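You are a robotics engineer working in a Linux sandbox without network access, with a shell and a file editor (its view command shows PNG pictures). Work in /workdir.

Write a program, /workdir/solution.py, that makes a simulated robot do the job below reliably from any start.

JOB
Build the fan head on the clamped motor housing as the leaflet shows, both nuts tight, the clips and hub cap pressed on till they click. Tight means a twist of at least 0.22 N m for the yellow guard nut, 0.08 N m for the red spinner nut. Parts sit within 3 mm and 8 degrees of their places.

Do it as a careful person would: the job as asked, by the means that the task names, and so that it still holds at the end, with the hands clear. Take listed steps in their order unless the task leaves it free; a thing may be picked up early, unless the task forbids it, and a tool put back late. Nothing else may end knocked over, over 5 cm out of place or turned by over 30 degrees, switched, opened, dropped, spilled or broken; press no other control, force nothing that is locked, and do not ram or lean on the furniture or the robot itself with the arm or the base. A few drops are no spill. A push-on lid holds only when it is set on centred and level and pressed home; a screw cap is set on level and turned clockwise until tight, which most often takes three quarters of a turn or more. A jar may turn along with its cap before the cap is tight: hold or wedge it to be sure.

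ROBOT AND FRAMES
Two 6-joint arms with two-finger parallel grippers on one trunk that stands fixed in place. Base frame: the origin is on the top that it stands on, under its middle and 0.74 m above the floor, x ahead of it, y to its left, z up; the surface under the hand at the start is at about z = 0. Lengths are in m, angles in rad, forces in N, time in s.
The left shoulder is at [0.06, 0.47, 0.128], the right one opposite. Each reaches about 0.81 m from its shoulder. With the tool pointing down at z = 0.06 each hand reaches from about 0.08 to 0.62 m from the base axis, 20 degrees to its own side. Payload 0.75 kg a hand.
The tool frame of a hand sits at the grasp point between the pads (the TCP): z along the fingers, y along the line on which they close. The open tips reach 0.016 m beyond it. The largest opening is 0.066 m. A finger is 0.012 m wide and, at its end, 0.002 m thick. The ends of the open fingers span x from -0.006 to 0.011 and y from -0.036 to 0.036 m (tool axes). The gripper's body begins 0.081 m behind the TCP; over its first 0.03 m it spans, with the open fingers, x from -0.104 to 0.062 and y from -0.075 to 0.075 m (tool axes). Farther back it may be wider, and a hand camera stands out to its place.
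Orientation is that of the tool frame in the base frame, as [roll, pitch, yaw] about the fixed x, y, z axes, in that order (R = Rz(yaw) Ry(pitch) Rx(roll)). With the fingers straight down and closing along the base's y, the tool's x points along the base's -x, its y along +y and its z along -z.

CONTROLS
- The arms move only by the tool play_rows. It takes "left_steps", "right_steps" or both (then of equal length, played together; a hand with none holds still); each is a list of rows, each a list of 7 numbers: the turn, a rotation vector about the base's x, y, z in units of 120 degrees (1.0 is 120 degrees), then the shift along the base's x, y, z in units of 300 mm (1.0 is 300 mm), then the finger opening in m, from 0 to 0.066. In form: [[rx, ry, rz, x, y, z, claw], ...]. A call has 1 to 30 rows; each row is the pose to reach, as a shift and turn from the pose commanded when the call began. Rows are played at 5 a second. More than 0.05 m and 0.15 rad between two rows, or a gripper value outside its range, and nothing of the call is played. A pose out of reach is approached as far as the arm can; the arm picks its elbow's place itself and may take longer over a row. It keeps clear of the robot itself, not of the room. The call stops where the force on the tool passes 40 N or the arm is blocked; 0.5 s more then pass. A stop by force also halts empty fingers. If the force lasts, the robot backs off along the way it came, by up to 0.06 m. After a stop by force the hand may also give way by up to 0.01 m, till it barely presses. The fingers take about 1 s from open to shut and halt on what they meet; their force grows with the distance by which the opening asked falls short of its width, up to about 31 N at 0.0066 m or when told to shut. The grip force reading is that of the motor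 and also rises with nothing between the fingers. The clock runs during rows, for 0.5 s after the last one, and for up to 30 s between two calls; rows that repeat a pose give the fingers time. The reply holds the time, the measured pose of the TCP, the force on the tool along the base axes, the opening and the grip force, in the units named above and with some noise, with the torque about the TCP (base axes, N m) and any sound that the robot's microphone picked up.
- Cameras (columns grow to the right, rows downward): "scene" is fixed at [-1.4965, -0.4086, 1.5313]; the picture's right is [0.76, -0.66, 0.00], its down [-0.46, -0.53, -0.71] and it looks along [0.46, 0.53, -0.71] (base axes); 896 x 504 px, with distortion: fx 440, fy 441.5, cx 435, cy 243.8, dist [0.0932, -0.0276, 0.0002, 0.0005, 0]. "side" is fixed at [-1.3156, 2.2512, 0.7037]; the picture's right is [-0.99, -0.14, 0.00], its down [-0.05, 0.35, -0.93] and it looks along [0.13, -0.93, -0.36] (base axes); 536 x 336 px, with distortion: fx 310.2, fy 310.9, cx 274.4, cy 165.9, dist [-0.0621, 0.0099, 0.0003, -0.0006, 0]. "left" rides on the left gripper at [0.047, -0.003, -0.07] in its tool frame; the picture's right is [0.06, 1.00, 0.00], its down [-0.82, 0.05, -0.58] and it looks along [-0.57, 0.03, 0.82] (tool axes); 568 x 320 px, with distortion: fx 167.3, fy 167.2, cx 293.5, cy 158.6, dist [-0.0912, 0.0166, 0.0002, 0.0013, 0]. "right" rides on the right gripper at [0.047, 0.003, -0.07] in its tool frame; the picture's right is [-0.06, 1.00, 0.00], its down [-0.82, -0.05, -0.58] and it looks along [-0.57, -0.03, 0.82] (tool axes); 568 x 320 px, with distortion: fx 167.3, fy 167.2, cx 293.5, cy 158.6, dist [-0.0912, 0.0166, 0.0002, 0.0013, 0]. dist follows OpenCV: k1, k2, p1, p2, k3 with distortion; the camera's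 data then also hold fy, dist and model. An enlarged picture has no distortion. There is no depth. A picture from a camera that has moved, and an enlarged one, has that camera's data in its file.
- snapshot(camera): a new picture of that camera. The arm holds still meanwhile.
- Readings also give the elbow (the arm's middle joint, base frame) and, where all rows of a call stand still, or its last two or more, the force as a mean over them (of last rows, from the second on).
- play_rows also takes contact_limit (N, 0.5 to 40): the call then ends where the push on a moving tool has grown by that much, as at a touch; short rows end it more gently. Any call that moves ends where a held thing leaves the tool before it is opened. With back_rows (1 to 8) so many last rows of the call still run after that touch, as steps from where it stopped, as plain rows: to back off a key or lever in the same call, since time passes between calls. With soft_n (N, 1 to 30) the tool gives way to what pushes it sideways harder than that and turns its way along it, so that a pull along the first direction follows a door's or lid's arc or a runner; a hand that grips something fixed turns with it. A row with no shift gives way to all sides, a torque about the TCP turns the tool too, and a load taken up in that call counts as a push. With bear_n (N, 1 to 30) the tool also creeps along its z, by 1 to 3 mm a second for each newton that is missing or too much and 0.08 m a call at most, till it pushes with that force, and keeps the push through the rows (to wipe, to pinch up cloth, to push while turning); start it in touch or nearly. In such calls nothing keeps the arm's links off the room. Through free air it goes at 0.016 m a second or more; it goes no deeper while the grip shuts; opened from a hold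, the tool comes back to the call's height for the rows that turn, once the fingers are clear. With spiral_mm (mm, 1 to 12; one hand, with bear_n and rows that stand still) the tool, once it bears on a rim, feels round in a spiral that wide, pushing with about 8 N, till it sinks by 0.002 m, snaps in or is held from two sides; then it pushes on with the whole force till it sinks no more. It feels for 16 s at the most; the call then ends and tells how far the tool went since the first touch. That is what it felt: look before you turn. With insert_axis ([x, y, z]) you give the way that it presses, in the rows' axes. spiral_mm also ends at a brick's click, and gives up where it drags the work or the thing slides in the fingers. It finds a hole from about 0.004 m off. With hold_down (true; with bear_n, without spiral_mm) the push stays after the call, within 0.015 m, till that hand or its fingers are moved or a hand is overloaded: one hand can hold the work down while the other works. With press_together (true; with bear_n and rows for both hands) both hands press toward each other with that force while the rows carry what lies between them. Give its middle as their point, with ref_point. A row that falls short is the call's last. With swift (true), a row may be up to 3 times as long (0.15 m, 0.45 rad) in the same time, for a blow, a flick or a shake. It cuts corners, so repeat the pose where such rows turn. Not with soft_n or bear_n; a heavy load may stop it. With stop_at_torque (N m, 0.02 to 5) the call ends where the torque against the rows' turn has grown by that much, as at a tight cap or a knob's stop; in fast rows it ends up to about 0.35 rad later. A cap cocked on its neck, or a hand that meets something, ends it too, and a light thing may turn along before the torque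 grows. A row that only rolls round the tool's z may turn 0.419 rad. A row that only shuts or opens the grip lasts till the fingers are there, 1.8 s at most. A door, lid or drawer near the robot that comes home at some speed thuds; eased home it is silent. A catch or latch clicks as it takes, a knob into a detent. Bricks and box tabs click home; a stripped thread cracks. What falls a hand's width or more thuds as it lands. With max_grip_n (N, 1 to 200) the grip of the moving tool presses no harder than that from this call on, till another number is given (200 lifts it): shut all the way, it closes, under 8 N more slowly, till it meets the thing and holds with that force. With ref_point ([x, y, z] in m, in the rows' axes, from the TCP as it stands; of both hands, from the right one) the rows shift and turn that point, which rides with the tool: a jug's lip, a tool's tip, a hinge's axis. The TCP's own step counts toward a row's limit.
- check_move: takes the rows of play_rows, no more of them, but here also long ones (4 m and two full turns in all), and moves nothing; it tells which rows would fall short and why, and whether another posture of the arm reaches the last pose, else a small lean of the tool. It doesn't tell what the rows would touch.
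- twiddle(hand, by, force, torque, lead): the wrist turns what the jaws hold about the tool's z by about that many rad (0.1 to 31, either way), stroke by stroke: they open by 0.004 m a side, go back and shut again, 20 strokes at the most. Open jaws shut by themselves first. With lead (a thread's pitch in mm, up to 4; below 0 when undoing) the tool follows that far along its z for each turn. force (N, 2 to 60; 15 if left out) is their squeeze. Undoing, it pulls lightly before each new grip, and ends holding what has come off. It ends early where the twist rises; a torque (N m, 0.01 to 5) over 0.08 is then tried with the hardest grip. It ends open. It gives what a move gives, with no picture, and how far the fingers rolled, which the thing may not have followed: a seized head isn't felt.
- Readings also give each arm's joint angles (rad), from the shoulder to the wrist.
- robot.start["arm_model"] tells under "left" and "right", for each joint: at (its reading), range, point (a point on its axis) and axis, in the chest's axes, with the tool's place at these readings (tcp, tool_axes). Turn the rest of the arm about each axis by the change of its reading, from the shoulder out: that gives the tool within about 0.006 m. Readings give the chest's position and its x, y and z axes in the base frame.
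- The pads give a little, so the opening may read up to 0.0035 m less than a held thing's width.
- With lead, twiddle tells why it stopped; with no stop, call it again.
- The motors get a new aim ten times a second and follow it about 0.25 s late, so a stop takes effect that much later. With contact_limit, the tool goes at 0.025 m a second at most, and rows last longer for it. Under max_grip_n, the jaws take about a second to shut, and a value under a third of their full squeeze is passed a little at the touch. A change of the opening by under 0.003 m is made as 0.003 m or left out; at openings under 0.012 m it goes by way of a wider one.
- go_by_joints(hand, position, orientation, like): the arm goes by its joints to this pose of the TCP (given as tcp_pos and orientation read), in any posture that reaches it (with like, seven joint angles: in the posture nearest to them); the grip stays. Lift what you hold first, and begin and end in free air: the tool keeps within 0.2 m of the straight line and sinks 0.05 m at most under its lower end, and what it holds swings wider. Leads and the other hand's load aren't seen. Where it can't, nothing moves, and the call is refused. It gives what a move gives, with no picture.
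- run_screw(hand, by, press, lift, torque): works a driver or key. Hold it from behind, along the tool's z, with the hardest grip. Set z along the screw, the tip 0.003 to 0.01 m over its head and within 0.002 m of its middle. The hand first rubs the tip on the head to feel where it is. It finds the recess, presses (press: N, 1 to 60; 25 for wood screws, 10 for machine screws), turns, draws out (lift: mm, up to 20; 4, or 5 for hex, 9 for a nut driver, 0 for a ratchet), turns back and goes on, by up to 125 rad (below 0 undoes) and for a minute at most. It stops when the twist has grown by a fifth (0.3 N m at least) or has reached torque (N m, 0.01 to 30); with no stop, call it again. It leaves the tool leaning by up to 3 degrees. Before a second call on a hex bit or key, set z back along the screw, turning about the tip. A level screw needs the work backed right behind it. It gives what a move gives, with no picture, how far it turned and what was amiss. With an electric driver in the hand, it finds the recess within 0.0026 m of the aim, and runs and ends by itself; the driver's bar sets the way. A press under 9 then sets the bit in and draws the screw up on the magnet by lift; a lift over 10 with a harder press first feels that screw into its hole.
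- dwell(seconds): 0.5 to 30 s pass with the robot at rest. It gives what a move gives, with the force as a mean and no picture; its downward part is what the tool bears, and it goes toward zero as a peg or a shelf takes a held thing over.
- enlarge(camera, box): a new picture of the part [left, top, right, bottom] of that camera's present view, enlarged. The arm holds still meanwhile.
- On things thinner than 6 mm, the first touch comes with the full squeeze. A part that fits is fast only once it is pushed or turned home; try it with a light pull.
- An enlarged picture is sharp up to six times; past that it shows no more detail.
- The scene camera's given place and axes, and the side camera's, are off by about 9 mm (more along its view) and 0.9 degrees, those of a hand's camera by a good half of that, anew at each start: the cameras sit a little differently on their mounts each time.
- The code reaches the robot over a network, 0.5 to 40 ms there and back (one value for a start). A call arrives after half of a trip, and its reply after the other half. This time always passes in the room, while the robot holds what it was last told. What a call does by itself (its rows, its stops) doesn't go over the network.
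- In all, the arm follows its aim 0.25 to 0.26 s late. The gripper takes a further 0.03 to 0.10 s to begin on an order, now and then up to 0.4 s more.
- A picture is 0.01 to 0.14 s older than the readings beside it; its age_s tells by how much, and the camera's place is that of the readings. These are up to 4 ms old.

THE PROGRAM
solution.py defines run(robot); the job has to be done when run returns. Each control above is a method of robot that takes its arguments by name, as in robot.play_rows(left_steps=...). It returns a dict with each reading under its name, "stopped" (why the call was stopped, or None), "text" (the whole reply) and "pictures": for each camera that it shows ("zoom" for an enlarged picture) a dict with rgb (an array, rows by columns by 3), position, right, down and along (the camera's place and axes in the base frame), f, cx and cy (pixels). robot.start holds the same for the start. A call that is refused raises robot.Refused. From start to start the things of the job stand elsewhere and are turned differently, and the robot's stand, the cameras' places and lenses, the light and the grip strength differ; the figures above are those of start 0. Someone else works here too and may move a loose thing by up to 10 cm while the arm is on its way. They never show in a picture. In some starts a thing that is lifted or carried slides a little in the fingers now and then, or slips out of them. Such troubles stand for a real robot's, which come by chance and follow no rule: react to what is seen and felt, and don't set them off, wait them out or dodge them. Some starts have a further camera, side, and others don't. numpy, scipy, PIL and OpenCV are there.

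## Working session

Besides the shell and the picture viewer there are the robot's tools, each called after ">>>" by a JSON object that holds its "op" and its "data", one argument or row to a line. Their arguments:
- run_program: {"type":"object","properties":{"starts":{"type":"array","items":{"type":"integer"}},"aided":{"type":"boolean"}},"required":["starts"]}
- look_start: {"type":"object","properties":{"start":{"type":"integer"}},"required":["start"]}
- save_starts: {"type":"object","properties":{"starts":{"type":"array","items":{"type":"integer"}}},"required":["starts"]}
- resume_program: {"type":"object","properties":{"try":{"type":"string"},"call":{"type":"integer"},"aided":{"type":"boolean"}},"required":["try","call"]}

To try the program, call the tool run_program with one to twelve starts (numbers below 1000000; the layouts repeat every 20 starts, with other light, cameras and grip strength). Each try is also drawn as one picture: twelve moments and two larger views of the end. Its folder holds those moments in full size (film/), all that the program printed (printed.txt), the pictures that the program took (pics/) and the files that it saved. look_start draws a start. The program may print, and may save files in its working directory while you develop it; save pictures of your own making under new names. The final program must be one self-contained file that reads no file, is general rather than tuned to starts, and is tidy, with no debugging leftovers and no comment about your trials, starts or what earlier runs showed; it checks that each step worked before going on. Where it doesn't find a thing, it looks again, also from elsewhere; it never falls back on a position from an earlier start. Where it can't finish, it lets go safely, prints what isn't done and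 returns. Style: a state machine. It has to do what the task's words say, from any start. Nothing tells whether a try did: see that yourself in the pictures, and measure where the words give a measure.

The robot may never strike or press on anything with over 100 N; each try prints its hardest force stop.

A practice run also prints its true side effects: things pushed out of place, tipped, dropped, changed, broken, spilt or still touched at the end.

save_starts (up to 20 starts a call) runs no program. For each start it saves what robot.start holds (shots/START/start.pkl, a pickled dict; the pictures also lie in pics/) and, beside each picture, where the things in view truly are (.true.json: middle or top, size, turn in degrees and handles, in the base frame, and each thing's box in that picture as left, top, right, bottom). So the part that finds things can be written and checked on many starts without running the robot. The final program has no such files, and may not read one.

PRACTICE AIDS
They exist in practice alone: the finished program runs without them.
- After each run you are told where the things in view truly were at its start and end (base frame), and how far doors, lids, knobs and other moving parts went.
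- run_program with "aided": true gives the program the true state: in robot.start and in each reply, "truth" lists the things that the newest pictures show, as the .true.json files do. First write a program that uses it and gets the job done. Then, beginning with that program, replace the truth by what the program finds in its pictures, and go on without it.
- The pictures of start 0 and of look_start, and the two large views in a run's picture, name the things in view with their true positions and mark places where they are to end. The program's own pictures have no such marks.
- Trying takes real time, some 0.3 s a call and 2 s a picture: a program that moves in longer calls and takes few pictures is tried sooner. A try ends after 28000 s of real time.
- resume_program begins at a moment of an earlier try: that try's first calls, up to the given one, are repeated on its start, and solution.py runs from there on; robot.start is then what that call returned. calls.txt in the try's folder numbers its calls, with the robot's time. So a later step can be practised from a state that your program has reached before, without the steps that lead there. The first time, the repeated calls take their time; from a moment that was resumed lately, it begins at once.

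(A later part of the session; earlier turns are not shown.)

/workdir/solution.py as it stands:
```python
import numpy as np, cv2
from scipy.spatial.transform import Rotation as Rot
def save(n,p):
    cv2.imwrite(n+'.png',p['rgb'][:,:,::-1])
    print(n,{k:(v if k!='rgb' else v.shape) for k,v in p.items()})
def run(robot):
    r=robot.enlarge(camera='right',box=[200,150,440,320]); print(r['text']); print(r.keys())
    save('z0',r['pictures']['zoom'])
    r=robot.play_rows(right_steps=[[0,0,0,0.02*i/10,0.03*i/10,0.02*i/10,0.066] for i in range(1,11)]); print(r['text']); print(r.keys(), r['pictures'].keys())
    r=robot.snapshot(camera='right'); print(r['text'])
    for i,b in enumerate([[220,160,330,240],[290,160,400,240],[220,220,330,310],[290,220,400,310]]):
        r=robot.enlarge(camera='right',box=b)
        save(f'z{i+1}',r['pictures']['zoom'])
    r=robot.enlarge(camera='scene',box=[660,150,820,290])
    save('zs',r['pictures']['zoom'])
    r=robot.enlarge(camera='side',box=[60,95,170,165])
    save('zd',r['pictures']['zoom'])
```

View /workdir/dev/a.png

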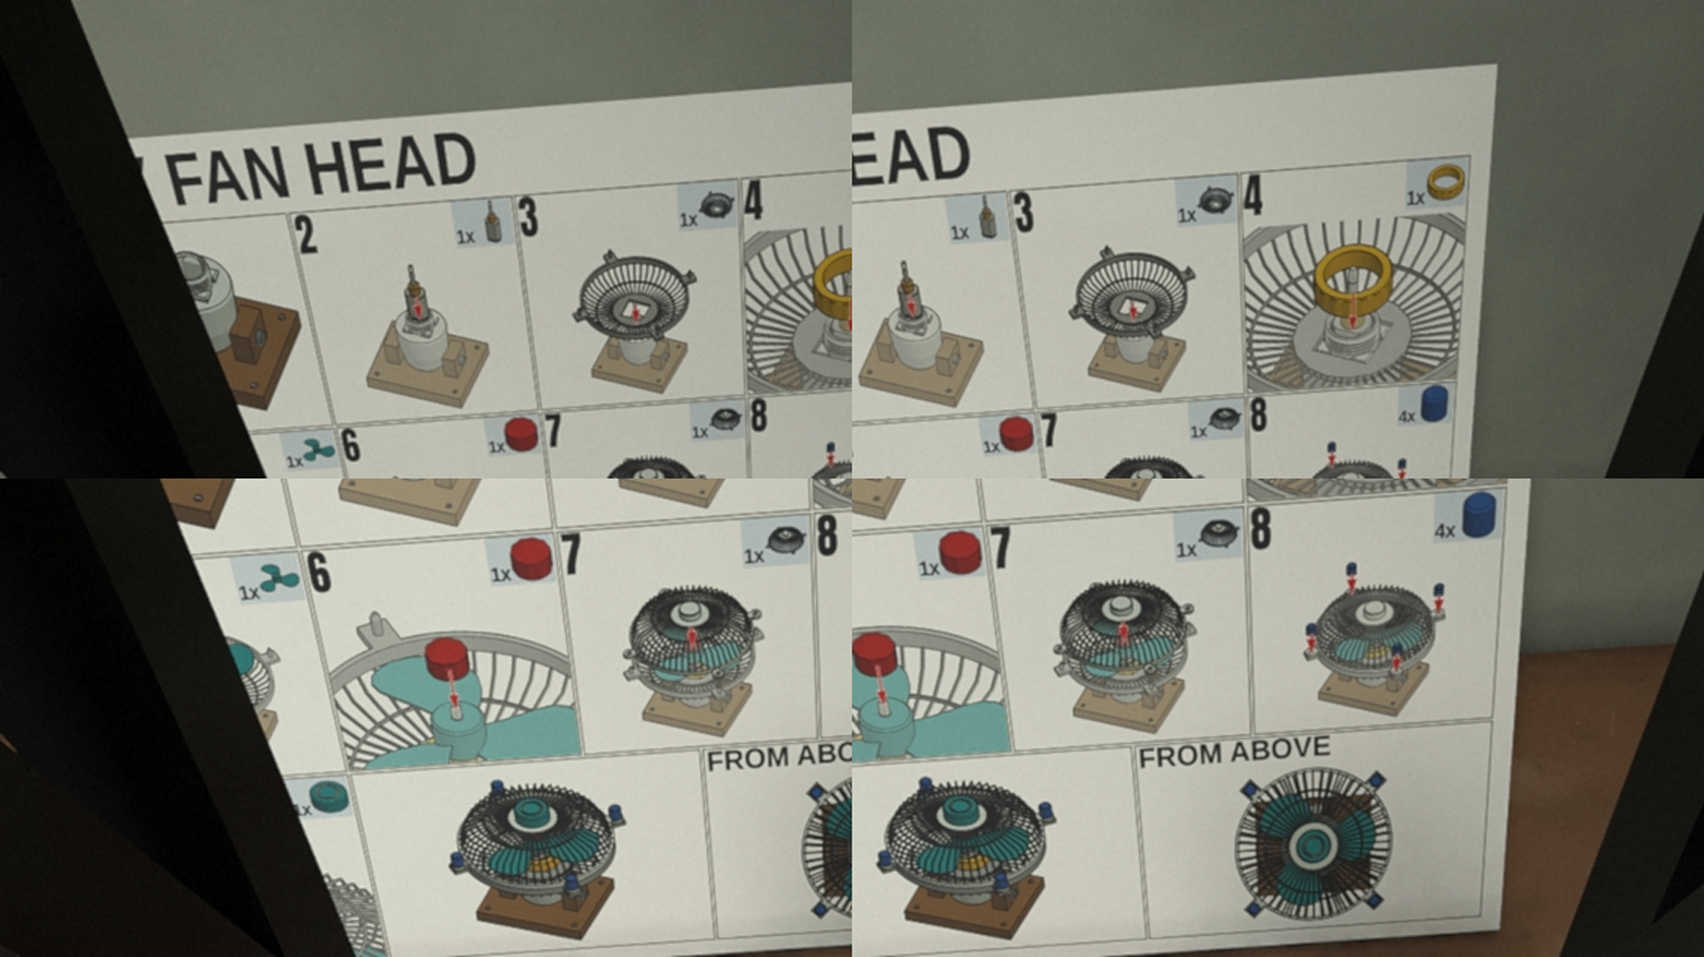

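```bash
cd /workdir; cat > dev/xlib.py <<'E'
import numpy as np, cv2, pickle, time
from scipy.spatial.transform import Rotation as Rot
np.set_printoptions(precision=4,suppress=True,linewidth=160)
def Rdown(yaw=0.,pitch=0.,roll=0.):
    return Rot.from_euler('z',yaw).as_matrix()@Rot.from_euler('y',pitch).as_matrix()@Rot.from_euler('x',roll).as_matrix()@np.diag([-1.,1,-1])
LOG=[]
class Arm:
    def __init__(s,robot,name):
        s.r=robot;s.n=name;s.upd(robot.start);s.cp=s.p.copy();s.cR=s.R.copy();s.g=0.066
    def upd(s,r):
        if s.n+'_tcp_pos' in r:
            s.p=np.array(r[s.n+'_tcp_pos']);s.R=Rot.from_euler('xyz',r[s.n+'_orientation']).as_matrix();s.last=r
            s.q=np.array(r[s.n+'_joint angles']);s.F=np.array(r[s.n+'_contact_force']);s.w=r[s.n+'_grip_width']
    def rows(s,dp,dr,g,n=None,hold=0,**kw):
        if n is None: n=max(1,int(np.ceil(max(np.linalg.norm(dp)/0.04,np.linalg.norm(dr)/0.13))))
        rows=[list(np.r_[dr*i/n/(2*np.pi/3),dp*i/n/0.3,g]) for i in range(1,n+1)]
        rows+=[rows[-1]]*hold
        r=s.r.play_rows(**{s.n+'_steps':rows},**kw);s.upd(r);s.g=g
        s.cp=s.cp+dp;s.cR=Rot.from_rotvec(dr).as_matrix()@s.cR
        if r['stopped']: print('STOP',r['stopped'])
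        return r
    def go(s,p,R=None,g=None,**kw):
        R=s.cR if R is None else R
        dp=np.array(p)-s.cp;dr=Rot.from_matrix(R@s.cR.T).as_rotvec()
        r=s.rows(dp,dr,s.g if g is None else g,**kw)
        print(s.n,'go',np.array(p),'err',(s.p-s.cp)*1000,np.degrees(Rot.from_matrix(s.R@s.cR.T).as_rotvec()),'F',s.F,'t',r['time'])
        return r
    def snap(s,tag):
        r=s.r.snapshot(camera=s.n);return keep(tag,r,s.n,s)
    def zoom(s,tag,box):
        r=s.r.enlarge(camera=s.n,box=[float(b) for b in box]);return keep(tag,r,'zoom',s)
    def zoomat(s,tag,P,z=6):
        c=s.p+s.R@np.array([0.047,-0.003 if s.n=='left' else 0.003,-0.07])
        p=s.r.start['pictures'][s.n];R0=Rot.from_euler('xyz',s.r.start[s.n+'_orientation']).as_matrix()
        C=s.R@R0.T@np.array([p['right'],p['down'],p['along']]).T
        x=C.T@(np.array(P)-c)
        uv=cv2.projectPoints(x[None],np.zeros(3),np.zeros(3),np.array([[p['f'],0,p['cx']],[0,p['fy'],p['cy']],[0,0,1]]),p['dist'])[0].ravel()
        H,W=p['rgb'].shape[:2];w=W/z/2;h=H/z/2
        u=np.clip(uv[0],w,W-w);v=np.clip(uv[1],h,H-h)
        return s.zoom(tag,[u-w,v-h,u+w,v+h])
def keep(tag,r,k,arm=None):
    p=r['pictures'][k];cv2.imwrite(tag+'.png',p['rgb'][:,:,::-1])
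    pickle.dump(dict(pic=p,truth=r.get('truth'),p=None if arm is None else arm.p,R=None if arm is None else arm.R,q=None if arm is None else arm.q,w=None if arm is None else arm.w),open(tag+'.pkl','wb'))
    return p
E
cat > dev/e1.py <<'E'
def run(robot):
    L=Arm(robot,'left');R=Arm(robot,'right')
    print(robot.start['truth'])
    L.go([0.3,0.35,0.25])
    R.go([0.36,0.0,0.28],Rdown(0,-0.35))
    R.snap('lf')
    for i,P in enumerate([[0.66,0.06,0.2],[0.66,-0.04,0.2],[0.62,0.06,0.12],[0.58,0.06,0.04]]):
        R.zoomat(f'lf{i}',P,5)
    H=np.array([0.34,0.0,0.06])
    for i,(p,yaw,pit) in enumerate([([0.33,0.0,0.2],0,0),([0.40,0.0,0.2],0,0.35),([0.25,0.0,0.16],0,0),([0.33,-0.12,0.15],np.pi/2,0),([0.33,-0.16,0.1],np.pi/2,-0.5)]):
        R.go(p,Rdown(yaw,pit))
        R.snap(f'h{i}')
        R.zoomat(f'hz{i}',H,3)
E
cat dev/xlib.py dev/e1.py > solution.py
```

```text
(no output)
```

>>> {"op": "run_program", "data": {
  "starts": [4],
  "aided": true
}}

```text
start 4: the program ran to its end; ended at 13 s after 22 calls; force stops 0; side effects: none; picture: runs/003_start4/film.png
truly, at the start (base frame, m): fan motor middle [0.462, -0.025, 0.039], turned 42.0 degrees; grey rear guard middle [0.214, 0.227, 0.022], turned -33.0 degrees; teal rotor middle [0.541, 0.232, 0.01], turned 170.0 degrees; white front guard middle [0.218, -0.223, 0.026], turned -162.0 degrees; yellow guard nut middle [0.436, 0.392, 0.007], turned -71.0 degrees; red spinner nut middle [0.448, -0.292, 0.008], turned 6.0 degrees; teal hub cap middle [0.489, -0.399, 0.007], turned 29.0 degrees; blue guard clip middle [0.298, -0.055, 0.007], turned 24.0 degrees; blue guard clip middle [0.416, 0.08, 0.007], turned -32.0 degrees; blue guard clip middle [0.36, -0.385, 0.007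], turned -150.0 degrees; leaflet middle [0.634, -0.09, 0.133], turned -90.0 degrees
truly, at the end (base frame, m): fan motor middle [0.462, -0.025, 0.039], turned 42.0 degrees; grey rear guard middle [0.214, 0.227, 0.022], turned -33.0 degrees; teal rotor middle [0.541, 0.232, 0.01], turned 170.0 degrees; white front guard middle [0.218, -0.223, 0.026], turned -162.0 degrees; yellow guard nut middle [0.436, 0.392, 0.007], turned -71.0 degrees; red spinner nut middle [0.448, -0.292, 0.008], turned 6.0 degrees; teal hub cap middle [0.489, -0.399, 0.007], turned 29.0 degrees; blue guard clip middle [0.189, 0.045, 0.007], turned 2.0 degrees; blue guard clip middle [0.298, -0.055, 0.007], turned 24.0 degrees; blue guard clip middle [0.416, 0.08, 0.007], turned -32.0 degrees; blue guard clip middle [0.36, -0.385, 0.007], turned -150.0 degrees; leaflet middle [0.634, -0.09, 0.133], turned -90.0 degrees
[{'name': 'fan motor', 'centre': [0.462, -0.025, 0.039], 'size': [0.028, 0.022, 0.077], 'yaw': 42.0, 'tilt': 0, 'foot_top_z': [0.0, 0.077]}, {'name': 'grey rear guard', 'centre': [0.214, 0.227, 0.022], 'size': [0.194, 0.194, 0.044], 'yaw': -33.0, 'tilt': 0, 'foot_top_z': [0.0, 0.044]}, {'name': 'teal rotor', 'centre': [0.541, 0.232, 0.01], 'size': [0.142, 0.143, 0.02], 'yaw': 170.0, 'tilt': 0, 'foot_top_z': [0.0, 0.02]}, {'name': 'white front guard', 'centre': [0.218, -0.223, 0.026], 'size': [0.194, 0.194, 0.051], 'yaw': -162.0, 'tilt': 0, 'foot_top_z': [0.0, 0.051]}, {'name': 'yellow guard nut', 'centre': [0.436, 0.392, 0.007], 'size': [0.053, 0.053, 0.013], 'yaw': -71.0, 'tilt': 0, 'foot_top_z': [0.0, 0.013]}, {'name': 'red spinner nut', 'centre': [0.448, -0.292, 0.008], 'size': [0.025, 0.025, 0.015], 'yaw': 6.0, 'tilt': 0, 'foot_top_z': [0.0, 0.015]}, {'name': 'teal hub cap',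 'centre': [0.489, -0.399, 0.007], 'size': [0.043, 0.043, 0.014], 'yaw': 29.0, 'tilt': 0, 'foot_top_z': [0.0, 0.015]}, {'name': 'blue guard clip', 'centre': [0.298, -0.055, 0.007], 'size': [0.015, 0.015, 0.014], 'yaw': 24.0, 'tilt': 0, 'foot_top_z': [0.0, 0.014]}, {'name': 'blue guard clip', 'centre': [0.416, 0.08, 0.007], 'size': [0.015, 0.015, 0.014], 'yaw': -32.0, 'tilt': 0, 'foot_top_z': [0.0, 0.014]}, {'name': 'blue guard clip', 'centre': [0.36, -0.385, 0.007], 'size': [0.015, 0.015, 0.014], 'yaw': -150.0, 'tilt': 0, 'foot_top_z': [0.0, 0.014]}, {'name': 'leaflet', 'centre': [0.634, -0.09, 0.133], 'size': [0.42, 0.193, 0.265], 'yaw': -90.0, 'tilt': 0, 'foot_top_z': [0.0, 0.265]}]
left go [0.3  0.35 0.25] err [ 0.3 -1.9  1.8] [-0.2284  0.4587  0.003 ] F [ 8.4 -5.3  5.6] t 2.0
right go [0.36 0.   0.28] err [ -8.  -29.3   5.7] [1.0667 2.9784 0.2662] F [-1.3 -2.1  1.2] t 3.5
right go [0.33 0.   0.2 ] err [ -9.6 -28.2 -17.8] [-1.5262  3.8947  0.143 ] F [ 5.7 10.   0.9] t 5.1
right go [0.4 0.  0.2] err [-55.1 -30.8   5.2] [  0.8278 -10.3689  -0.0096] F [-4.  -4.9 -0.2] t 6.2
right go [0.25 0.   0.16] err [-53.8 -33.6 -15.4] [-2.1674 -9.1183  0.3154] F [ 3.4 13.6  1. ] t 8.0
right go [ 0.33 -0.12  0.15] err [-54.9 -29.9  -6.9] [ 8.8267  1.8452 -0.0966] F [ 7.2 10.3  0.1] t 11.2
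right go [ 0.33 -0.16  0.1 ] err [-56.8 -31.7  -2.6] [8.9482 2.3366 0.9706] F [ 9.2  6.1 -1.7] t 12.8
```

```bash
cd /workdir; cat > dev/grid.py <<'E'
import sys,cv2,numpy as np
# usage: grid.py out cols scale [rot] files...
out=sys.argv[1];cols=int(sys.argv[2]);sc=float(sys.argv[3]);fs=sys.argv[4:]
rot=False
if fs[0]=='rot':rot=True;fs=fs[1:]
ims=[]
for f in fs:
    a=cv2.imread(f)
    if rot:a=cv2.rotate(a,cv2.ROTATE_180)
    a=cv2.resize(a,None,fx=sc,fy=sc,interpolation=cv2.INTER_CUBIC if sc>1 else cv2.INTER_AREA)
    cv2.putText(a,f.split('/')[-1][:-4],(3,14),0,0.5,(0,255,255),1);ims.append(a)
h=max(a.shape[0] for a in ims);w=max(a.shape[1] for a in ims)
n=(len(ims)+cols-1)//cols
G=np.zeros((n*h,cols*w,3),np.uint8)
for i,a in enumerate(ims):G[i//cols*h:i//cols*h+a.shape[0],i%cols*w:i%cols*w+a.shape[1]]=a
cv2.imwrite(out,G)
E
cd runs/003_start4; python3 ../../dev/grid.py ../../dev/a.png 3 1 rot lf.png lf0.png lf1.png lf2.png lf3.png hz0.png hz1.png hz2.png h2.png h3.png hz3.png hz4.png; cat calls.txt | head
```

```text
1 2.0 s play_rows
2 3.5 s play_rows
3 3.6 s snapshot
4 3.6 s enlarge
5 3.7 s enlarge
6 3.7 s enlarge
7 3.7 s enlarge
8 5.1 s play_rows
9 5.2 s snapshot
10 5.2 s enlarge
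```

View /workdir/dev/a.png

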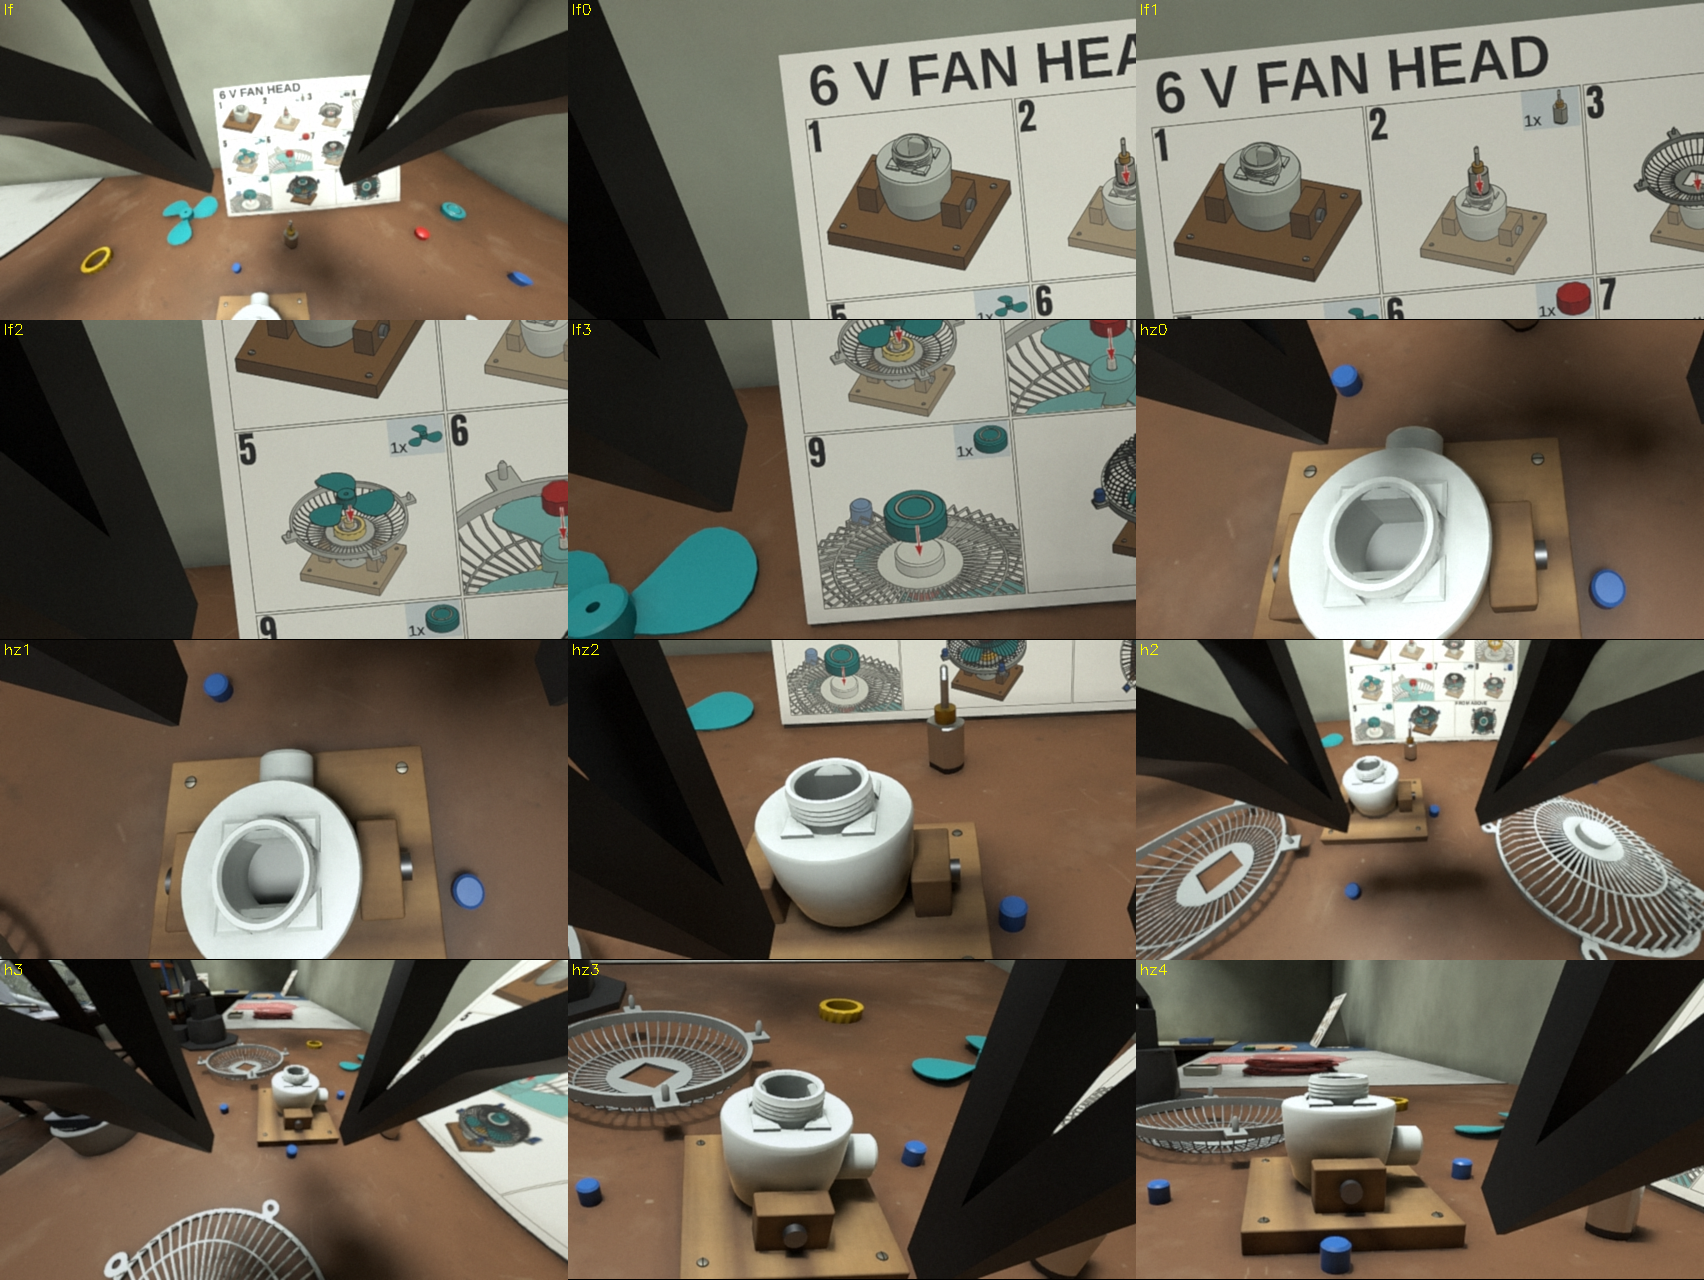

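```bash
cd /workdir; cat > dev/e2.py <<'E'
def run(robot):
    L=Arm(robot,'left');R=Arm(robot,'right')
    L.go([0.3,0.35,0.25])
    R.go([0.32,-0.08,0.18],Rdown(0.8))
    log=[]
    def step(dp,dr,**k):
        r=R.rows(np.array(dp,float),np.array(dr,float),0.066,**k)
        log.append(dict(cp=R.cp.copy(),cR=R.cR.copy(),p=R.p,R=R.R,q=R.q,F=R.F,T=r['right_wrist_torque'],t=r['time']))
    for ax in range(3):
        e=np.eye(3)[ax]
        for sgn in (1,-1):
            for i in range(8): step(e*0.001*sgn,[0,0,0])
    for ax in range(3):
        e=np.eye(3)[ax]
        for sgn in (1,-1):
            for i in range(5): step([0,0,0],e*0.01*sgn)
    for i in range(4): step([0,0,0],[0,0,0],hold=3)
    rng=np.random.default_rng(0)
    for i in range(15):
        d=rng.normal(size=3)*0.012;r=rng.normal(size=3)*0.04
        step(d,r);step(d*0,r*0,hold=2);step(-d,-r,hold=3)
    pickle.dump((log,robot.start['arm_model']),open('log.pkl','wb'))
    print(robot.check_move(right_steps=[[0,0,0,0.3,0.3,0,0.066]]))
    print(robot.dwell(seconds=0.5)['text'])
    print(R.rows(np.array([0.1,0.1,0]),np.zeros(3),0.066)['text'])
E
cat dev/xlib.py dev/e2.py > solution.py
```

```text
(no output)
```

>>> {"op": "run_program", "data": {
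  "starts": [4]
}}

```text
start 4: the program ran to its end; ended at 119 s after 132 calls; force stops 0; side effects: none; picture: runs/004_start4/film.png
truly, at the start (base frame, m): fan motor middle [0.462, -0.025, 0.039], turned 42.0 degrees; grey rear guard middle [0.214, 0.227, 0.022], turned -33.0 degrees; teal rotor middle [0.541, 0.232, 0.01], turned 170.0 degrees; white front guard middle [0.218, -0.223, 0.026], turned -162.0 degrees; yellow guard nut middle [0.436, 0.392, 0.007], turned -71.0 degrees; red spinner nut middle [0.448, -0.292, 0.008], turned 6.0 degrees; teal hub cap middle [0.489, -0.399, 0.007], turned 29.0 degrees; blue guard clip middle [0.298, -0.055, 0.007], turned 24.0 degrees; blue guard clip middle [0.416, 0.08, 0.007], turned -32.0 degrees; blue guard clip middle [0.36, -0.385, 0.007], turned -150.0 degrees; leaflet middle [0.634, -0.09, 0.133], turned -90.0 degrees
truly, at the end (base frame, m): fan motor middle [0.462, -0.025, 0.039], turned 42.0 degrees; grey rear guard middle [0.214, 0.227, 0.022], turned -33.0 degrees; teal rotor middle [0.541, 0.232, 0.01], turned 170.0 degrees; white front guard middle [0.218, -0.223, 0.026], turned -162.0 degrees; yellow guard nut middle [0.436, 0.392, 0.007], turned -71.0 degrees; red spinner nut middle [0.448, -0.292, 0.008], turned 6.0 degrees; teal hub cap middle [0.489, -0.399, 0.007], turned 29.0 degrees; blue guard clip middle [0.298, -0.055, 0.007], turned 24.0 degrees; blue guard clip middle [0.416, 0.08, 0.007], turned -32.0 degrees; blue guard clip middle [0.36, -0.385, 0.007], turned -150.0 degrees; leaflet middle [0.634, -0.09, 0.133], turned -90.0 degrees
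left go [0.3  0.35 0.25] err [ 0.5 -2.1  1.8] [-0.2284  0.4587  0.003 ] F [ 8.4 -5.3  5.7] t 2.0
right go [ 0.32 -0.08  0.18] err [-0.7 -4.5  1.4] [-0.0269  0.8745 -0.3132] F [-6.2 -8.5 -1.9] t 4.1
{'stopped': None, 'text': 'right hand would fall short: row 1 (row 1: the arm is stretched; short by 0.043 m and 0.0 rad; no clear posture reaches the last pose from here; it does with the tool turned by [0.384, -0.367, 0.0] rad about the base axes)', 'right hand would fall short': 'row 1 (row 1: the arm is stretched; short by 0.043 m and 0.0 rad; no clear posture reaches the last pose from here; it does with the tool turned by [0.384, -0.367, 0.0] rad about the base axes)', 'pictures': {}}
time: 117.6
left_tcp_pos: [0.2966, 0.3514, 0.2534]
left_orientation: [3.14, -0.01, -3.141]
left_contact_force: [-0.9, 0.3, 0.0]
left_mean force: [0.24, -0.24, 0.14]
left_wrist_torque: [0.01, -0.02, -0.02]
left_grip_width: 0.0659
left_gripper_force: 0.1
left_joint angles: [0.463, -0.302, 0.0, 1.803, 0.003, 1.653, 0.463]
left_elbow: [0.031, 0.484, 0.4321]
right_tcp_pos: [0.3175, -0.082, 0.1806]
right_orientation: [3.129, 0.0, -2.337]
right_contact_force: [-6.6, -10.9, -4.8]
right_mean force: [-8.44, -11.52, -4.68]
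right_wrist_torque: [0.18, -0.12, 0.02]
right_grip_width: 0.0659
right_gripper_force: 0.1
right_joint angles: [0.981, 0.375, 0.0, 1.211, 0.012, 1.553, 0.175]
right_elbow: [0.1522, -0.333, 0.385]
chest position: [-0.0001, -0.0001, 0.128]
chest axes: [[1.0, 0.0, 0.0], [0.0, 1.0, 0.0], [0.0, 0.0, 1.0]]
time: 118.8
left_tcp_pos: [0.2966, 0.3514, 0.2534]
left_orientation: [3.14, -0.01, -3.141]
left_contact_force: [0.5, -0.8, -0.2]
left_wrist_torque: [0.01, -0.01, 0.0]
left_grip_width: 0.0659
left_gripper_force: 0.0
left_joint angles: [0.463, -0.302, 0.0, 1.803, 0.003, 1.653, 0.463]
left_elbow: [0.031, 0.484, 0.4321]
right_tcp_pos: [0.3777, -0.0217, 0.1744]
right_orientation: [3.133, -0.019, -2.344]
right_contact_force: [-3.3, -4.1, -0.6]
right_wrist_torque: [-0.21, 0.07, -0.04]
right_grip_width: 0.0659
right_gripper_force: 0.1
right_joint angles: [0.949, 0.92, 0.0, 0.271, 0.012, 1.97, 0.157]
right_elbow: [0.2198, -0.247, 0.2629]
right hand out of reach, approached as far as the arm can: row 3 (row 3: the arm is stretched; short by 0.021 m and 0.0 rad)
right joints allow a turn about the tool's z of: [2.793, -3.142]
chest position: [-0.0001, -0.0001, 0.128]
chest axes: [[1.0, 0.0, 0.0], [0.0, 1.0, 0.0], [0.0, 0.0, 1.0]]
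```

```bash
cd /workdir; cat > dev/kin.py <<'E'
import numpy as np
from scipy.spatial.transform import Rotation as Rot
np.set_printoptions(precision=4,suppress=True,linewidth=170)
J=[0,1,3,4,5,6]
class Kin:
    def __init__(s,m,chest=np.array([0,0,0.128])):
        s.at=np.array(m['at'])[J];s.pt=np.array(m['point'])[J]+chest;s.ax=np.array(m['axis'])[J];s.ax/=np.linalg.norm(s.ax,axis=1)[:,None]
        s.tcp=np.array(m['tcp'])+chest;s.R=Rot.from_matrix(np.array(m['tool_axes']).T).as_matrix();s.rng=np.array(m['range'])[J]
    def fk(s,q,jac=False):
        R=np.eye(3);t=np.zeros(3);A=[];P=[]
        for i in range(6):
            A.append(R@s.ax[i]);P.append(R@s.pt[i]+t)
            Ri=Rot.from_rotvec(s.ax[i]*(q[i]-s.at[i])).as_matrix()
            t=t+R@(s.pt[i]-Ri@s.pt[i]);R=R@Ri
        p=R@s.tcp+t
        if jac:
            A=np.array(A);return p,R@s.R,np.vstack([np.cross(A,p-np.array(P)).T,A.T])
        return p,R@s.R
    def ik(s,p,R,q):
        q=q.copy()
        for i in range(50):
            a,B,Jc=s.fk(q,True);e=np.r_[p-a,Rot.from_matrix(R@B.T).as_rotvec()]
            if np.abs(e).max()<1e-6:break
            q+=np.clip(np.linalg.solve(Jc.T@Jc+1e-6*np.eye(6),Jc.T@e),-.3,.3)
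        return q
E
cat > dev/a2.py <<'E'
import pickle,sys;sys.path.insert(0,'dev')
from kin import *
log,am=pickle.load(open('runs/004_start4/log.pkl','rb'))
K=Kin(am['right'])
p0=log[0]['cp']
np.set_printoptions(precision=1,suppress=True,linewidth=200,formatter={'float':lambda x:'%6.1f'%x})
for i,l in enumerate(log):
    q=l['q'][J];p,R,Jc=K.fk(q,True)
    qm=K.ik(l['p'],l['R'],q);qc=K.ik(l['cp'],l['cR'],q)
    tau=Jc.T@np.r_[l['F'],l['T']]
    if i<48 and i%2==1 or 48<=i<82 and i%5==2 or 82<=i<100: print(i,(l['cp']-p0)*1e3,(l['p']-l['cp'])*1e3,'dq',(qm-qc)*1e3,'tau',tau,'fkerr %.1f'%(1e3*np.linalg.norm(p-l['p'])))
E
python3 dev/a2.py
```

```text
1 [   1.0    0.0    0.0] [  -2.1   -2.4    2.1] dq [  -4.6  -12.6   12.7   12.7   -0.3   -4.3] tau [   0.1    1.4    4.3    0.0    2.8    0.0] fkerr 0.6
3 [   3.0    0.0    0.0] [  -2.7   -2.9    2.1] dq [  -4.1  -15.5   17.3   12.7   -2.0   -3.8] tau [   0.4    0.7    2.7    0.1    1.9    0.1] fkerr 0.9
5 [   5.0    0.0    0.0] [  -3.4   -2.9    1.8] dq [  -2.9  -17.1   20.8   12.7   -3.9   -2.6] tau [   0.1    0.8    3.9   -0.0    2.7    0.0] fkerr 0.3
7 [   7.0    0.0    0.0] [  -2.7   -2.7    2.5] dq [  -3.4  -16.3   17.4   11.4   -2.9   -3.0] tau [   0.3    1.4    4.5    0.0    2.9    0.0] fkerr 0.4
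9 [   5.0    0.0    0.0] [  -0.6   -2.6    2.5] dq [  -6.9  -11.3    9.5   11.4   -0.1   -6.6] tau [  -0.0   -0.5    0.6   -0.1    0.8    0.1] fkerr 0.3
11 [   3.0    0.0    0.0] [   0.8   -2.3    2.3] dq [  -9.4   -7.4    4.0   12.4    1.3  -10.1] tau [   0.4   -0.6    0.3    0.1    0.6   -0.0] fkerr 0.4
13 [   1.0    0.0    0.0] [   1.2   -1.5    0.6] dq [  -9.4   -1.6    0.6   12.9    1.9  -11.1] tau [  -0.7   -1.5   -2.3   -0.3   -1.0   -0.0] fkerr 0.4
15 [  -1.0    0.0    0.0] [   1.4   -1.6   -1.8] dq [  -9.3    1.9    3.1   11.6    0.1  -10.1] tau [  -0.2   -1.5   -2.6   -0.1   -1.2   -0.0] fkerr 0.6
17 [  -1.0    2.0    0.0] [   0.3   -2.7   -1.7] dq [  -8.7   -4.1   12.2   11.6   -3.0   -9.4] tau [  -0.2    0.6    1.4   -0.2    0.8   -0.1] fkerr 0.2
19 [  -1.0    4.0    0.0] [  -0.8   -3.0    0.4] dq [  -7.7  -10.3   14.8   13.1   -2.9   -9.3] tau [  -0.4    1.2    3.9   -0.3    2.4   -0.0] fkerr 0.8
21 [  -1.0    6.0    0.0] [  -0.9   -3.3    1.5] dq [  -7.7  -13.1   15.7   12.7   -2.9   -9.3] tau [  -0.4    1.6    4.7   -0.3    3.0   -0.1] fkerr 0.3
23 [  -1.0    8.0    0.0] [  -0.1   -3.8    1.4] dq [  -9.6  -13.1   16.1   12.7   -3.3  -11.2] tau [  -0.4    1.3    4.2   -0.2    2.7   -0.0] fkerr 0.2
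25 [  -1.0    6.0    0.0] [  -0.1   -1.6    1.3] dq [  -7.1   -5.8    4.8   12.7    0.6   -8.6] tau [  -0.1   -0.4    0.8   -0.1    0.8   -0.1] fkerr 0.7
27 [  -1.0    4.0    0.0] [  -0.7   -0.5   -0.5] dq [  -5.1    0.4    1.0   13.6    3.1   -5.7] tau [   0.3   -1.2   -2.4    0.1   -1.2    0.0] fkerr 0.7
29 [  -1.0    2.0    0.0] [  -1.5    0.1   -4.5] dq [  -2.7    6.6    4.8   12.9    0.5   -3.4] tau [   0.1   -1.4   -2.9    0.0   -1.5    0.0] fkerr 0.7
31 [  -1.0    0.0    0.0] [  -1.4    0.0   -7.7] dq [  -2.7   12.4    6.4   12.2    0.3   -2.5] tau [  -0.1   -1.1   -3.7   -0.0   -2.3    0.0] fkerr 0.7
33 [  -1.0    0.0    2.0] [  -1.5   -0.2   -9.6] dq [  -2.8   11.6   14.0   12.2   -6.5   -2.5] tau [   0.1    0.8   -0.3    0.0   -0.8   -0.0] fkerr 0.6
35 [  -1.0    0.0    4.0] [  -1.9   -0.9  -11.2] dq [  -3.3   12.3   18.4   13.1   -6.6   -3.0] tau [   0.1    1.8    1.1    0.0   -0.2    0.1] fkerr 0.5
37 [  -1.0    0.0    6.0] [  -2.0   -1.6  -11.6] dq [  -3.4   12.9   18.7   11.8   -3.3   -3.0] tau [   0.3    2.1    2.2    0.1    0.6    0.0] fkerr 0.4
39 [  -1.0    0.0    8.0] [  -2.0   -1.5  -11.3] dq [  -4.0   11.2   20.5   13.4   -5.6   -3.5] tau [   0.2    2.2    2.5    0.0    0.7    0.0] fkerr 0.2
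41 [  -1.0    0.0    6.0] [  -1.9   -1.4   -8.8] dq [  -3.9   10.2   13.6   13.1    0.3   -3.4] tau [   0.1    1.0   -0.1    0.0   -0.5    0.0] fkerr 0.4
43 [  -1.0    0.0    4.0] [  -1.3   -0.4   -6.7] dq [  -3.4   11.0    5.3   12.2    2.8   -1.9] tau [   0.1   -0.5   -1.7    0.1   -1.0    0.0] fkerr 0.7
45 [  -1.0    0.0    2.0] [  -1.0   -0.1   -5.0] dq [  -4.2   10.8   -0.1   13.8    6.1   -2.8] tau [   0.0   -0.5   -2.3    0.1   -1.5    0.0] fkerr 0.4
47 [  -1.0    0.0    0.0] [  -1.0   -0.5   -5.9] dq [  -4.7    9.7    4.7   13.8    2.5   -3.4] tau [  -0.2   -0.5   -2.4   -0.1   -1.5    0.0] fkerr 0.5
52 [  -1.0    0.0    0.0] [  -0.5    0.3  -13.4] dq [  -1.5   31.0   -3.7    6.4   11.2   -4.6] tau [   0.1   -0.4   -4.4    0.1   -3.2    0.0] fkerr 0.5
57 [  -1.0    0.0    0.0] [  -0.5   -2.3   -5.0] dq [ -10.1   -1.3   18.8   19.3   -8.6  -17.1] tau [  -0.4    1.5    2.8   -0.1    1.3   -0.0] fkerr 0.8
62 [  -1.0    0.0    0.0] [  -2.5   -2.1    2.1] dq [  -1.6  -10.9   10.5    8.0    2.4   -3.2] tau [   0.1    1.4    4.2   -0.1    2.6    0.0] fkerr 0.3
67 [  -1.0    0.0    0.0] [   0.6   -1.1   -3.5] dq [  -9.8   10.6   -4.7   17.5   10.5  -16.5] tau [  -0.6   -1.8   -3.1   -0.2   -1.5   -0.0] fkerr 0.5
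72 [  -1.0    0.0    0.0] [  -0.2   -1.7   -6.9] dq [  -9.0    9.3    8.6   17.1    1.1   -7.7] tau [  -0.1    0.1   -0.7   -0.1   -0.5    0.0] fkerr 0.3
77 [  -1.0    0.0    0.0] [  -0.9   -1.2   -6.7] dq [  -5.8    9.3    8.0   14.1    1.6   -8.6] tau [   0.0   -0.1   -0.7   -0.0   -0.4    0.0] fkerr 0.1
82 [   0.5   -1.6    7.7] [  -0.0   -1.4  -13.8] dq [  -8.1   22.3   11.2   15.0    0.4    1.8] tau [  -0.3    1.9    1.3   -0.1   -0.1   -0.0] fkerr 0.5
83 [   0.5   -1.6    7.7] [  -0.0   -1.3  -13.3] dq [  -7.7   20.2   12.7   14.4   -2.0    0.1] tau [   0.1    2.0    1.2    0.1   -0.3    0.0] fkerr 0.2
84 [  -1.0    0.0    0.0] [  -0.8    0.0   -5.4] dq [  -4.1    7.9    5.8   12.9   -1.7   -5.8] tau [   0.3   -0.1   -0.7    0.1   -0.6   -0.0] fkerr 0.7
85 [  14.6   11.4   -8.4] [  -2.0   -2.6    1.4] dq [  -6.8  -16.6   21.7   18.1   -8.8   -5.3] tau [  -0.6    1.4    4.3   -0.1    2.9   -0.0] fkerr 0.7
86 [  14.6   11.4   -8.4] [  -2.1   -2.4    1.0] dq [  -5.1  -12.3   16.2   14.9   -2.9   -5.9] tau [  -0.3    1.4    4.2    0.0    2.8   -0.0] fkerr 0.6
87 [  -1.0    0.0    0.0] [  -1.1    1.0  -13.5] dq [  -1.2   30.0   -1.8   10.2    7.5   -2.0] tau [   0.0   -0.9   -4.8   -0.0   -3.4    0.1] fkerr 0.7
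88 [ -28.9   -2.6  -15.0] [   0.5   -0.3  -12.2] dq [  -7.1   29.1   -3.2   13.2    7.9   -9.9] tau [  -0.0   -0.3   -4.2    0.0   -3.0    0.0] fkerr 0.3
89 [ -28.9   -2.6  -15.0] [  -0.5   -0.8  -12.4] dq [  -4.5   26.4    1.9   10.4    6.4   -9.0] tau [   0.2   -0.5   -4.3    0.1   -3.0   -0.0] fkerr 0.3
90 [  -1.0    0.0    0.0] [  -3.9   -2.6    1.8] dq [  -0.5  -15.2   17.6   10.2   -0.3    1.8] tau [   0.2    1.2    4.3   -0.0    2.8    0.0] fkerr 0.4
91 [   3.9   12.5   -1.5] [  -4.2   -4.3    1.6] dq [  -3.2  -13.9   16.0   13.5    9.9   -5.9] tau [  -0.2    0.2    3.0   -0.2    2.6    0.0] fkerr 0.3
92 [   3.9   12.5   -1.5] [  -3.2   -2.9    1.5] dq [  -3.7  -12.1   13.7   14.4    4.1   -5.7] tau [  -0.2    0.3    2.0   -0.1    1.6   -0.0] fkerr 0.2
93 [  -1.0    0.0    0.0] [  -1.1   -2.0   -0.4] dq [  -6.4   -8.3   14.3   13.9   -5.4  -14.2] tau [   0.0   -0.3    0.2   -0.0    0.3    0.0] fkerr 0.7
94 [   9.8    1.1   -8.9] [  -3.7   -2.6    1.7] dq [  -4.3  -17.0   21.0   18.4   -4.1   -2.3] tau [   0.0    1.1    4.2    0.2    2.8    0.1] fkerr 0.2
95 [   9.8    1.1   -8.9] [  -2.9   -2.6    1.4] dq [  -4.9  -15.0   18.8   16.4   -3.6   -2.9] tau [   0.1    1.2    4.0    0.1    2.6    0.0] fkerr 0.4
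96 [  -1.0    0.0    0.0] [   1.7   -0.1  -13.3] dq [  -7.1   29.4   -1.6    9.4    4.0   -4.9] tau [  -0.0   -0.4   -4.5   -0.1   -3.4   -0.0] fkerr 0.5
97 [ -13.1   -2.5   -1.9] [   2.6    0.1  -13.4] dq [  -8.6   31.9   -4.2    9.1    4.0   -4.4] tau [   0.2   -0.3   -4.1    0.1   -3.1    0.0] fkerr 0.6
98 [ -13.1   -2.5   -1.9] [   2.2   -0.2  -13.6] dq [  -8.2   30.2   -0.8    9.1    2.4   -4.1] tau [  -0.1   -0.2   -4.1   -0.0   -3.1    0.0] fkerr 0.6
99 [  -1.0    0.0    0.0] [  -2.9   -1.3   -0.3] dq [  -2.3  -10.7   17.7   13.7   -7.4   -9.1] tau [   0.8    1.2    3.8    0.4    2.3   -0.0] fkerr 0.4
```

```bash
cd /workdir; cat > dev/tcam.py <<'E'
import numpy as np,cv2,json,pickle,itertools
from scipy.spatial.transform import Rotation as Rot
from scipy.optimize import least_squares
np.set_printoptions(precision=2,suppress=True,linewidth=170)
def camR(p): return Rot.from_matrix(np.array([p['right'],p['down'],p['along']]).T).as_matrix()
def proj(p,R,c,X):
    x=(X-c)@R;a=x[:,0]/x[:,2];b=x[:,1]/x[:,2]
    if 'dist' in p:
        k1,k2,p1,p2,k3=p['dist'];r2=a*a+b*b;k=1+k1*r2+k2*r2*r2
        a,b=a*k+2*p1*a*b+p2*(r2+2*a*a),b*k+p1*(r2+2*b*b)+2*p2*a*b
    return np.c_[p['f']*a+p['cx'],p.get('fy',p['f'])*b+p['cy']]
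S=np.array(list(itertools.product([-.5,.5],repeat=3)))
def corners(t): return np.array(t['centre'])+(S*t['size'])@Rot.from_euler('z',t['yaw'],degrees=True).as_matrix().T
def fit(p,things,verbose=False):
    T=[t for t in things if 'box' in t and t['name'] not in('leaflet',) and t['size'][0]<0.06]
    R0=camR(p);c0=np.array(p['position'])
    def res(x):
        R=Rot.from_rotvec(x[:3]).as_matrix()@R0;c=c0+x[3:];o=[]
        for t in T:
            uv=proj(p,R,c,corners(t));b=np.array(t['box'],float)
            o+=list((uv.min(0)+uv.max(0))/2-(b[:2]+b[2:])/2)
        return np.r_[o,x[3:]*20]
    r=least_squares(res,np.zeros(6),loss='soft_l1')
    return r.x,np.sqrt(np.mean(r.fun[:-3]**2)),len(T)
if __name__=='__main__':
  for s in range(20):
    d=pickle.load(open(f'shots/{s}/start.pkl','rb'))
    for c in('left','right'):
        x,e,n=fit(d['pictures'][c],json.load(open(f'shots/{s}/pics/000_{c}.true.json'))['things'])
        print(s,c,np.degrees(x[:3]),x[3:]*1e3,'rms %.2f'%e,n,end=' | ')
    print()
E
python3 dev/tcam.py
```

```text
0 left [ 0.09  1.36 -2.32] [-6.43  3.7   2.35] rms 0.24 7 | 0 right [-0.7   1.61  1.07] [ 7.21 -4.87  7.47] rms 0.10 6 | 
1 left [ 1.26  6.01 -1.07] [48.46 -0.08  0.2 ] rms 2.75 6 | 1 right [9.28 2.4  1.53] [  7.18 -29.     1.06] rms 3.87 7 | 
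2 left [-3.96  1.18  0.12] [ 0.44 -9.41  2.12] rms 0.59 8 | 2 right [ 3.86 -1.52  1.04] [  0.77 -11.65  -3.89] rms 1.96 7 | 
3 left [-0.6   5.36 -4.17] [19.1  15.39 11.73] rms 0.80 7 | 3 right [0.04 1.72 1.09] [16.56 -7.38 -8.71] rms 1.43 7 | 
4 left [-3.2   2.01 -4.88] [-4.16  4.22  5.48] rms 1.66 7 | 4 right [ 2.79 -5.42  0.74] [-19.25  10.69 -18.19] rms 0.97 6 | 
5 left [ 2.57 -1.64 -2.35] [12.7   3.26  2.66] rms 2.25 6 | 5 right [ 1.27  6.45 -0.88] [ 36.52 -17.4    9.96] rms 0.69 6 | 
6 left [ 6.16  2.75 -1.53] [17.48  3.18  6.36] rms 0.18 3 | 6 right [ 5.02  5.85 -0.67] [20.95 -7.    9.98] rms 0.73 6 | 
7 left [-0.51 -0.75 -1.17] [ 2.25 -1.87 -1.63] rms 0.03 3 | 7 right [ 1.23  9.08 -0.02] [ 50.18 -18.97  27.58] rms 5.68 7 | 
8 left [-0.61  5.94 -2.13] [34.33  4.77 18.32] rms 2.92 5 | 8 right [-1.26 -7.57 -1.72] [-18.3    3.49  -8.65] rms 2.67 5 | 
9 left [ 0.48  0.64 -2.09] [-3.71  1.25 12.86] rms 1.03 8 | 9 right [0.74 7.49 1.79] [53.26 -8.97 11.62] rms 1.16 8 | 
10 left [ 2.66 -1.58 -2.07] [0.47 4.02 5.88] rms 1.71 5 | 10 right [-2.13 -0.91 -1.07] [-3.72 -6.27 -2.  ] rms 0.21 5 | 
11 left [1.78 2.28 1.31] [6.23 3.15 2.83] rms 0.57 6 | 11 right [-0.41  2.03 -2.73] [8.29 5.2  6.86] rms 1.12 4 | 
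12 left [ 1.65 -1.2   1.87] [-11.55  -3.23  -5.24] rms 1.04 7 | 12 right [ 2.58 -0.17 -0.03] [-5.37  2.67 -6.28] rms 0.92 7 | 
13 left [-1.4  -1.76 -3.71] [-11.82 -11.98 -10.48] rms 1.39 7 | 13 right [-4.09  3.74 -0.88] [18.64  9.28  3.41] rms 0.74 6 | 
14 left [-3.62  1.99  1.92] [-18.25  -2.44  18.88] rms 0.25 5 | 14 right [4.98 1.89 1.61] [ -3.08 -15.25   4.51] rms 1.13 6 | 
15 left [-0.51 11.65 -0.33] [86.99  3.96 10.73] rms 1.53 7 | 15 right [ 2.21 -0.13  0.93] [  9.13 -13.28   6.47] rms 1.24 7 | 
16 left [ 0.73 -2.09 -0.19] [ 7.07 -9.19 12.96] rms 0.58 7 | 16 right [-0.66  1.58  2.27] [  8.06 -12.36   1.62] rms 0.90 7 | 
17 left [-2.39 -0.3  -4.68] [-12.27   0.08   6.66] rms 1.00 6 | 17 right [ 1.41 -0.84 -0.03] [-11.59  -2.    -4.12] rms 1.14 8 | 
18 left [-1.53  8.3   1.13] [51.05  9.94 15.73] rms 3.06 8 | 18 right [ 2.61  7.21 -0.7 ] [18.33 -1.01 18.94] rms 1.00 7 | 
19 left [-1.55 -3.51  5.49] [-14.21 -11.16 -10.01] rms 1.17 7 | 19 right [-3.32 -7.03  2.99] [-12.66   9.35  -9.99] rms 0.16 4 | 
```

```bash
cd /workdir; cat >> dev/xlib.py <<'E'
J=[0,1,3,4,5,6]
class Kin:
    def __init__(s,m,chest=np.array([0,0,0.128])):
        s.at=np.array(m['at'])[J];s.pt=np.array(m['point'])[J]+chest;s.ax=np.array(m['axis'])[J];s.ax/=np.linalg.norm(s.ax,axis=1)[:,None]
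        s.tcp=np.array(m['tcp'])+chest;s.R=Rot.from_matrix(np.array(m['tool_axes']).T).as_matrix();s.rng=np.array(m['range'])[J]
def reach_ok(name,p,R,m=0.585):
    w=np.array(p)-0.2*R[:,2];sh=np.array([0.06,0.47 if name=='left' else -0.47,0.128])
    return 0.25<np.linalg.norm(w-sh)<m
E
cat > dev/e3.py <<'E'
def run(robot):
    L=Arm(robot,'left');R=Arm(robot,'right')
    pickle.dump(robot.start,open('start.pkl','wb'))
    rng=np.random.default_rng(1)
    T=robot.start['truth'];lf=[t for t in T if t['name']=='leaflet'][0]['centre']
    H=np.array([lf[0]-0.30,0.0,0.05])
    L.go([0.22,0.42,0.25]);R.go([0.22,-0.42,0.25])
    for A,sg in((R,-1),(L,1)):
        n=0;yaw0=0
        while n<40:
            if n%4==3:
                p=A.cp+rng.normal(size=3)*0.008;Rr=Rot.from_rotvec(rng.normal(size=3)*0.04).as_matrix()@A.cR
                if not reach_ok(A.n,p,Rr): continue
            else:
                yaw=-sg*rng.uniform(-0.6,2.0);pit=rng.uniform(-0.35,0.25) if n%2 else 0;rol=rng.uniform(-0.3,0.3) if n%2 else 0
                Rr=Rdown(yaw,pit,rol);z=rng.uniform(0.12,0.22)
                d=rng.uniform(0.0,0.16)
                p=np.array([H[0]-d*np.cos(yaw),H[1]-d*np.sin(yaw),z])+rng.normal(size=3)*[0.04,0.04,0]
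                if not reach_ok(A.n,p,Rr) or p[0]>lf[0]-0.22 or abs(yaw-yaw0)>1.2: continue
                yaw0=yaw
            A.go(p,Rr,hold=1)
            A.snap(f'{A.n[0]}{n:02d}w');A.zoom(f'{A.n[0]}{n:02d}z',[160,0,426,150]);n+=1
        A.go([0.22,sg*0.42,0.25],Rdown(0))
E
cat dev/xlib.py dev/e3.py > solution.py
```

```text
(no output)
```

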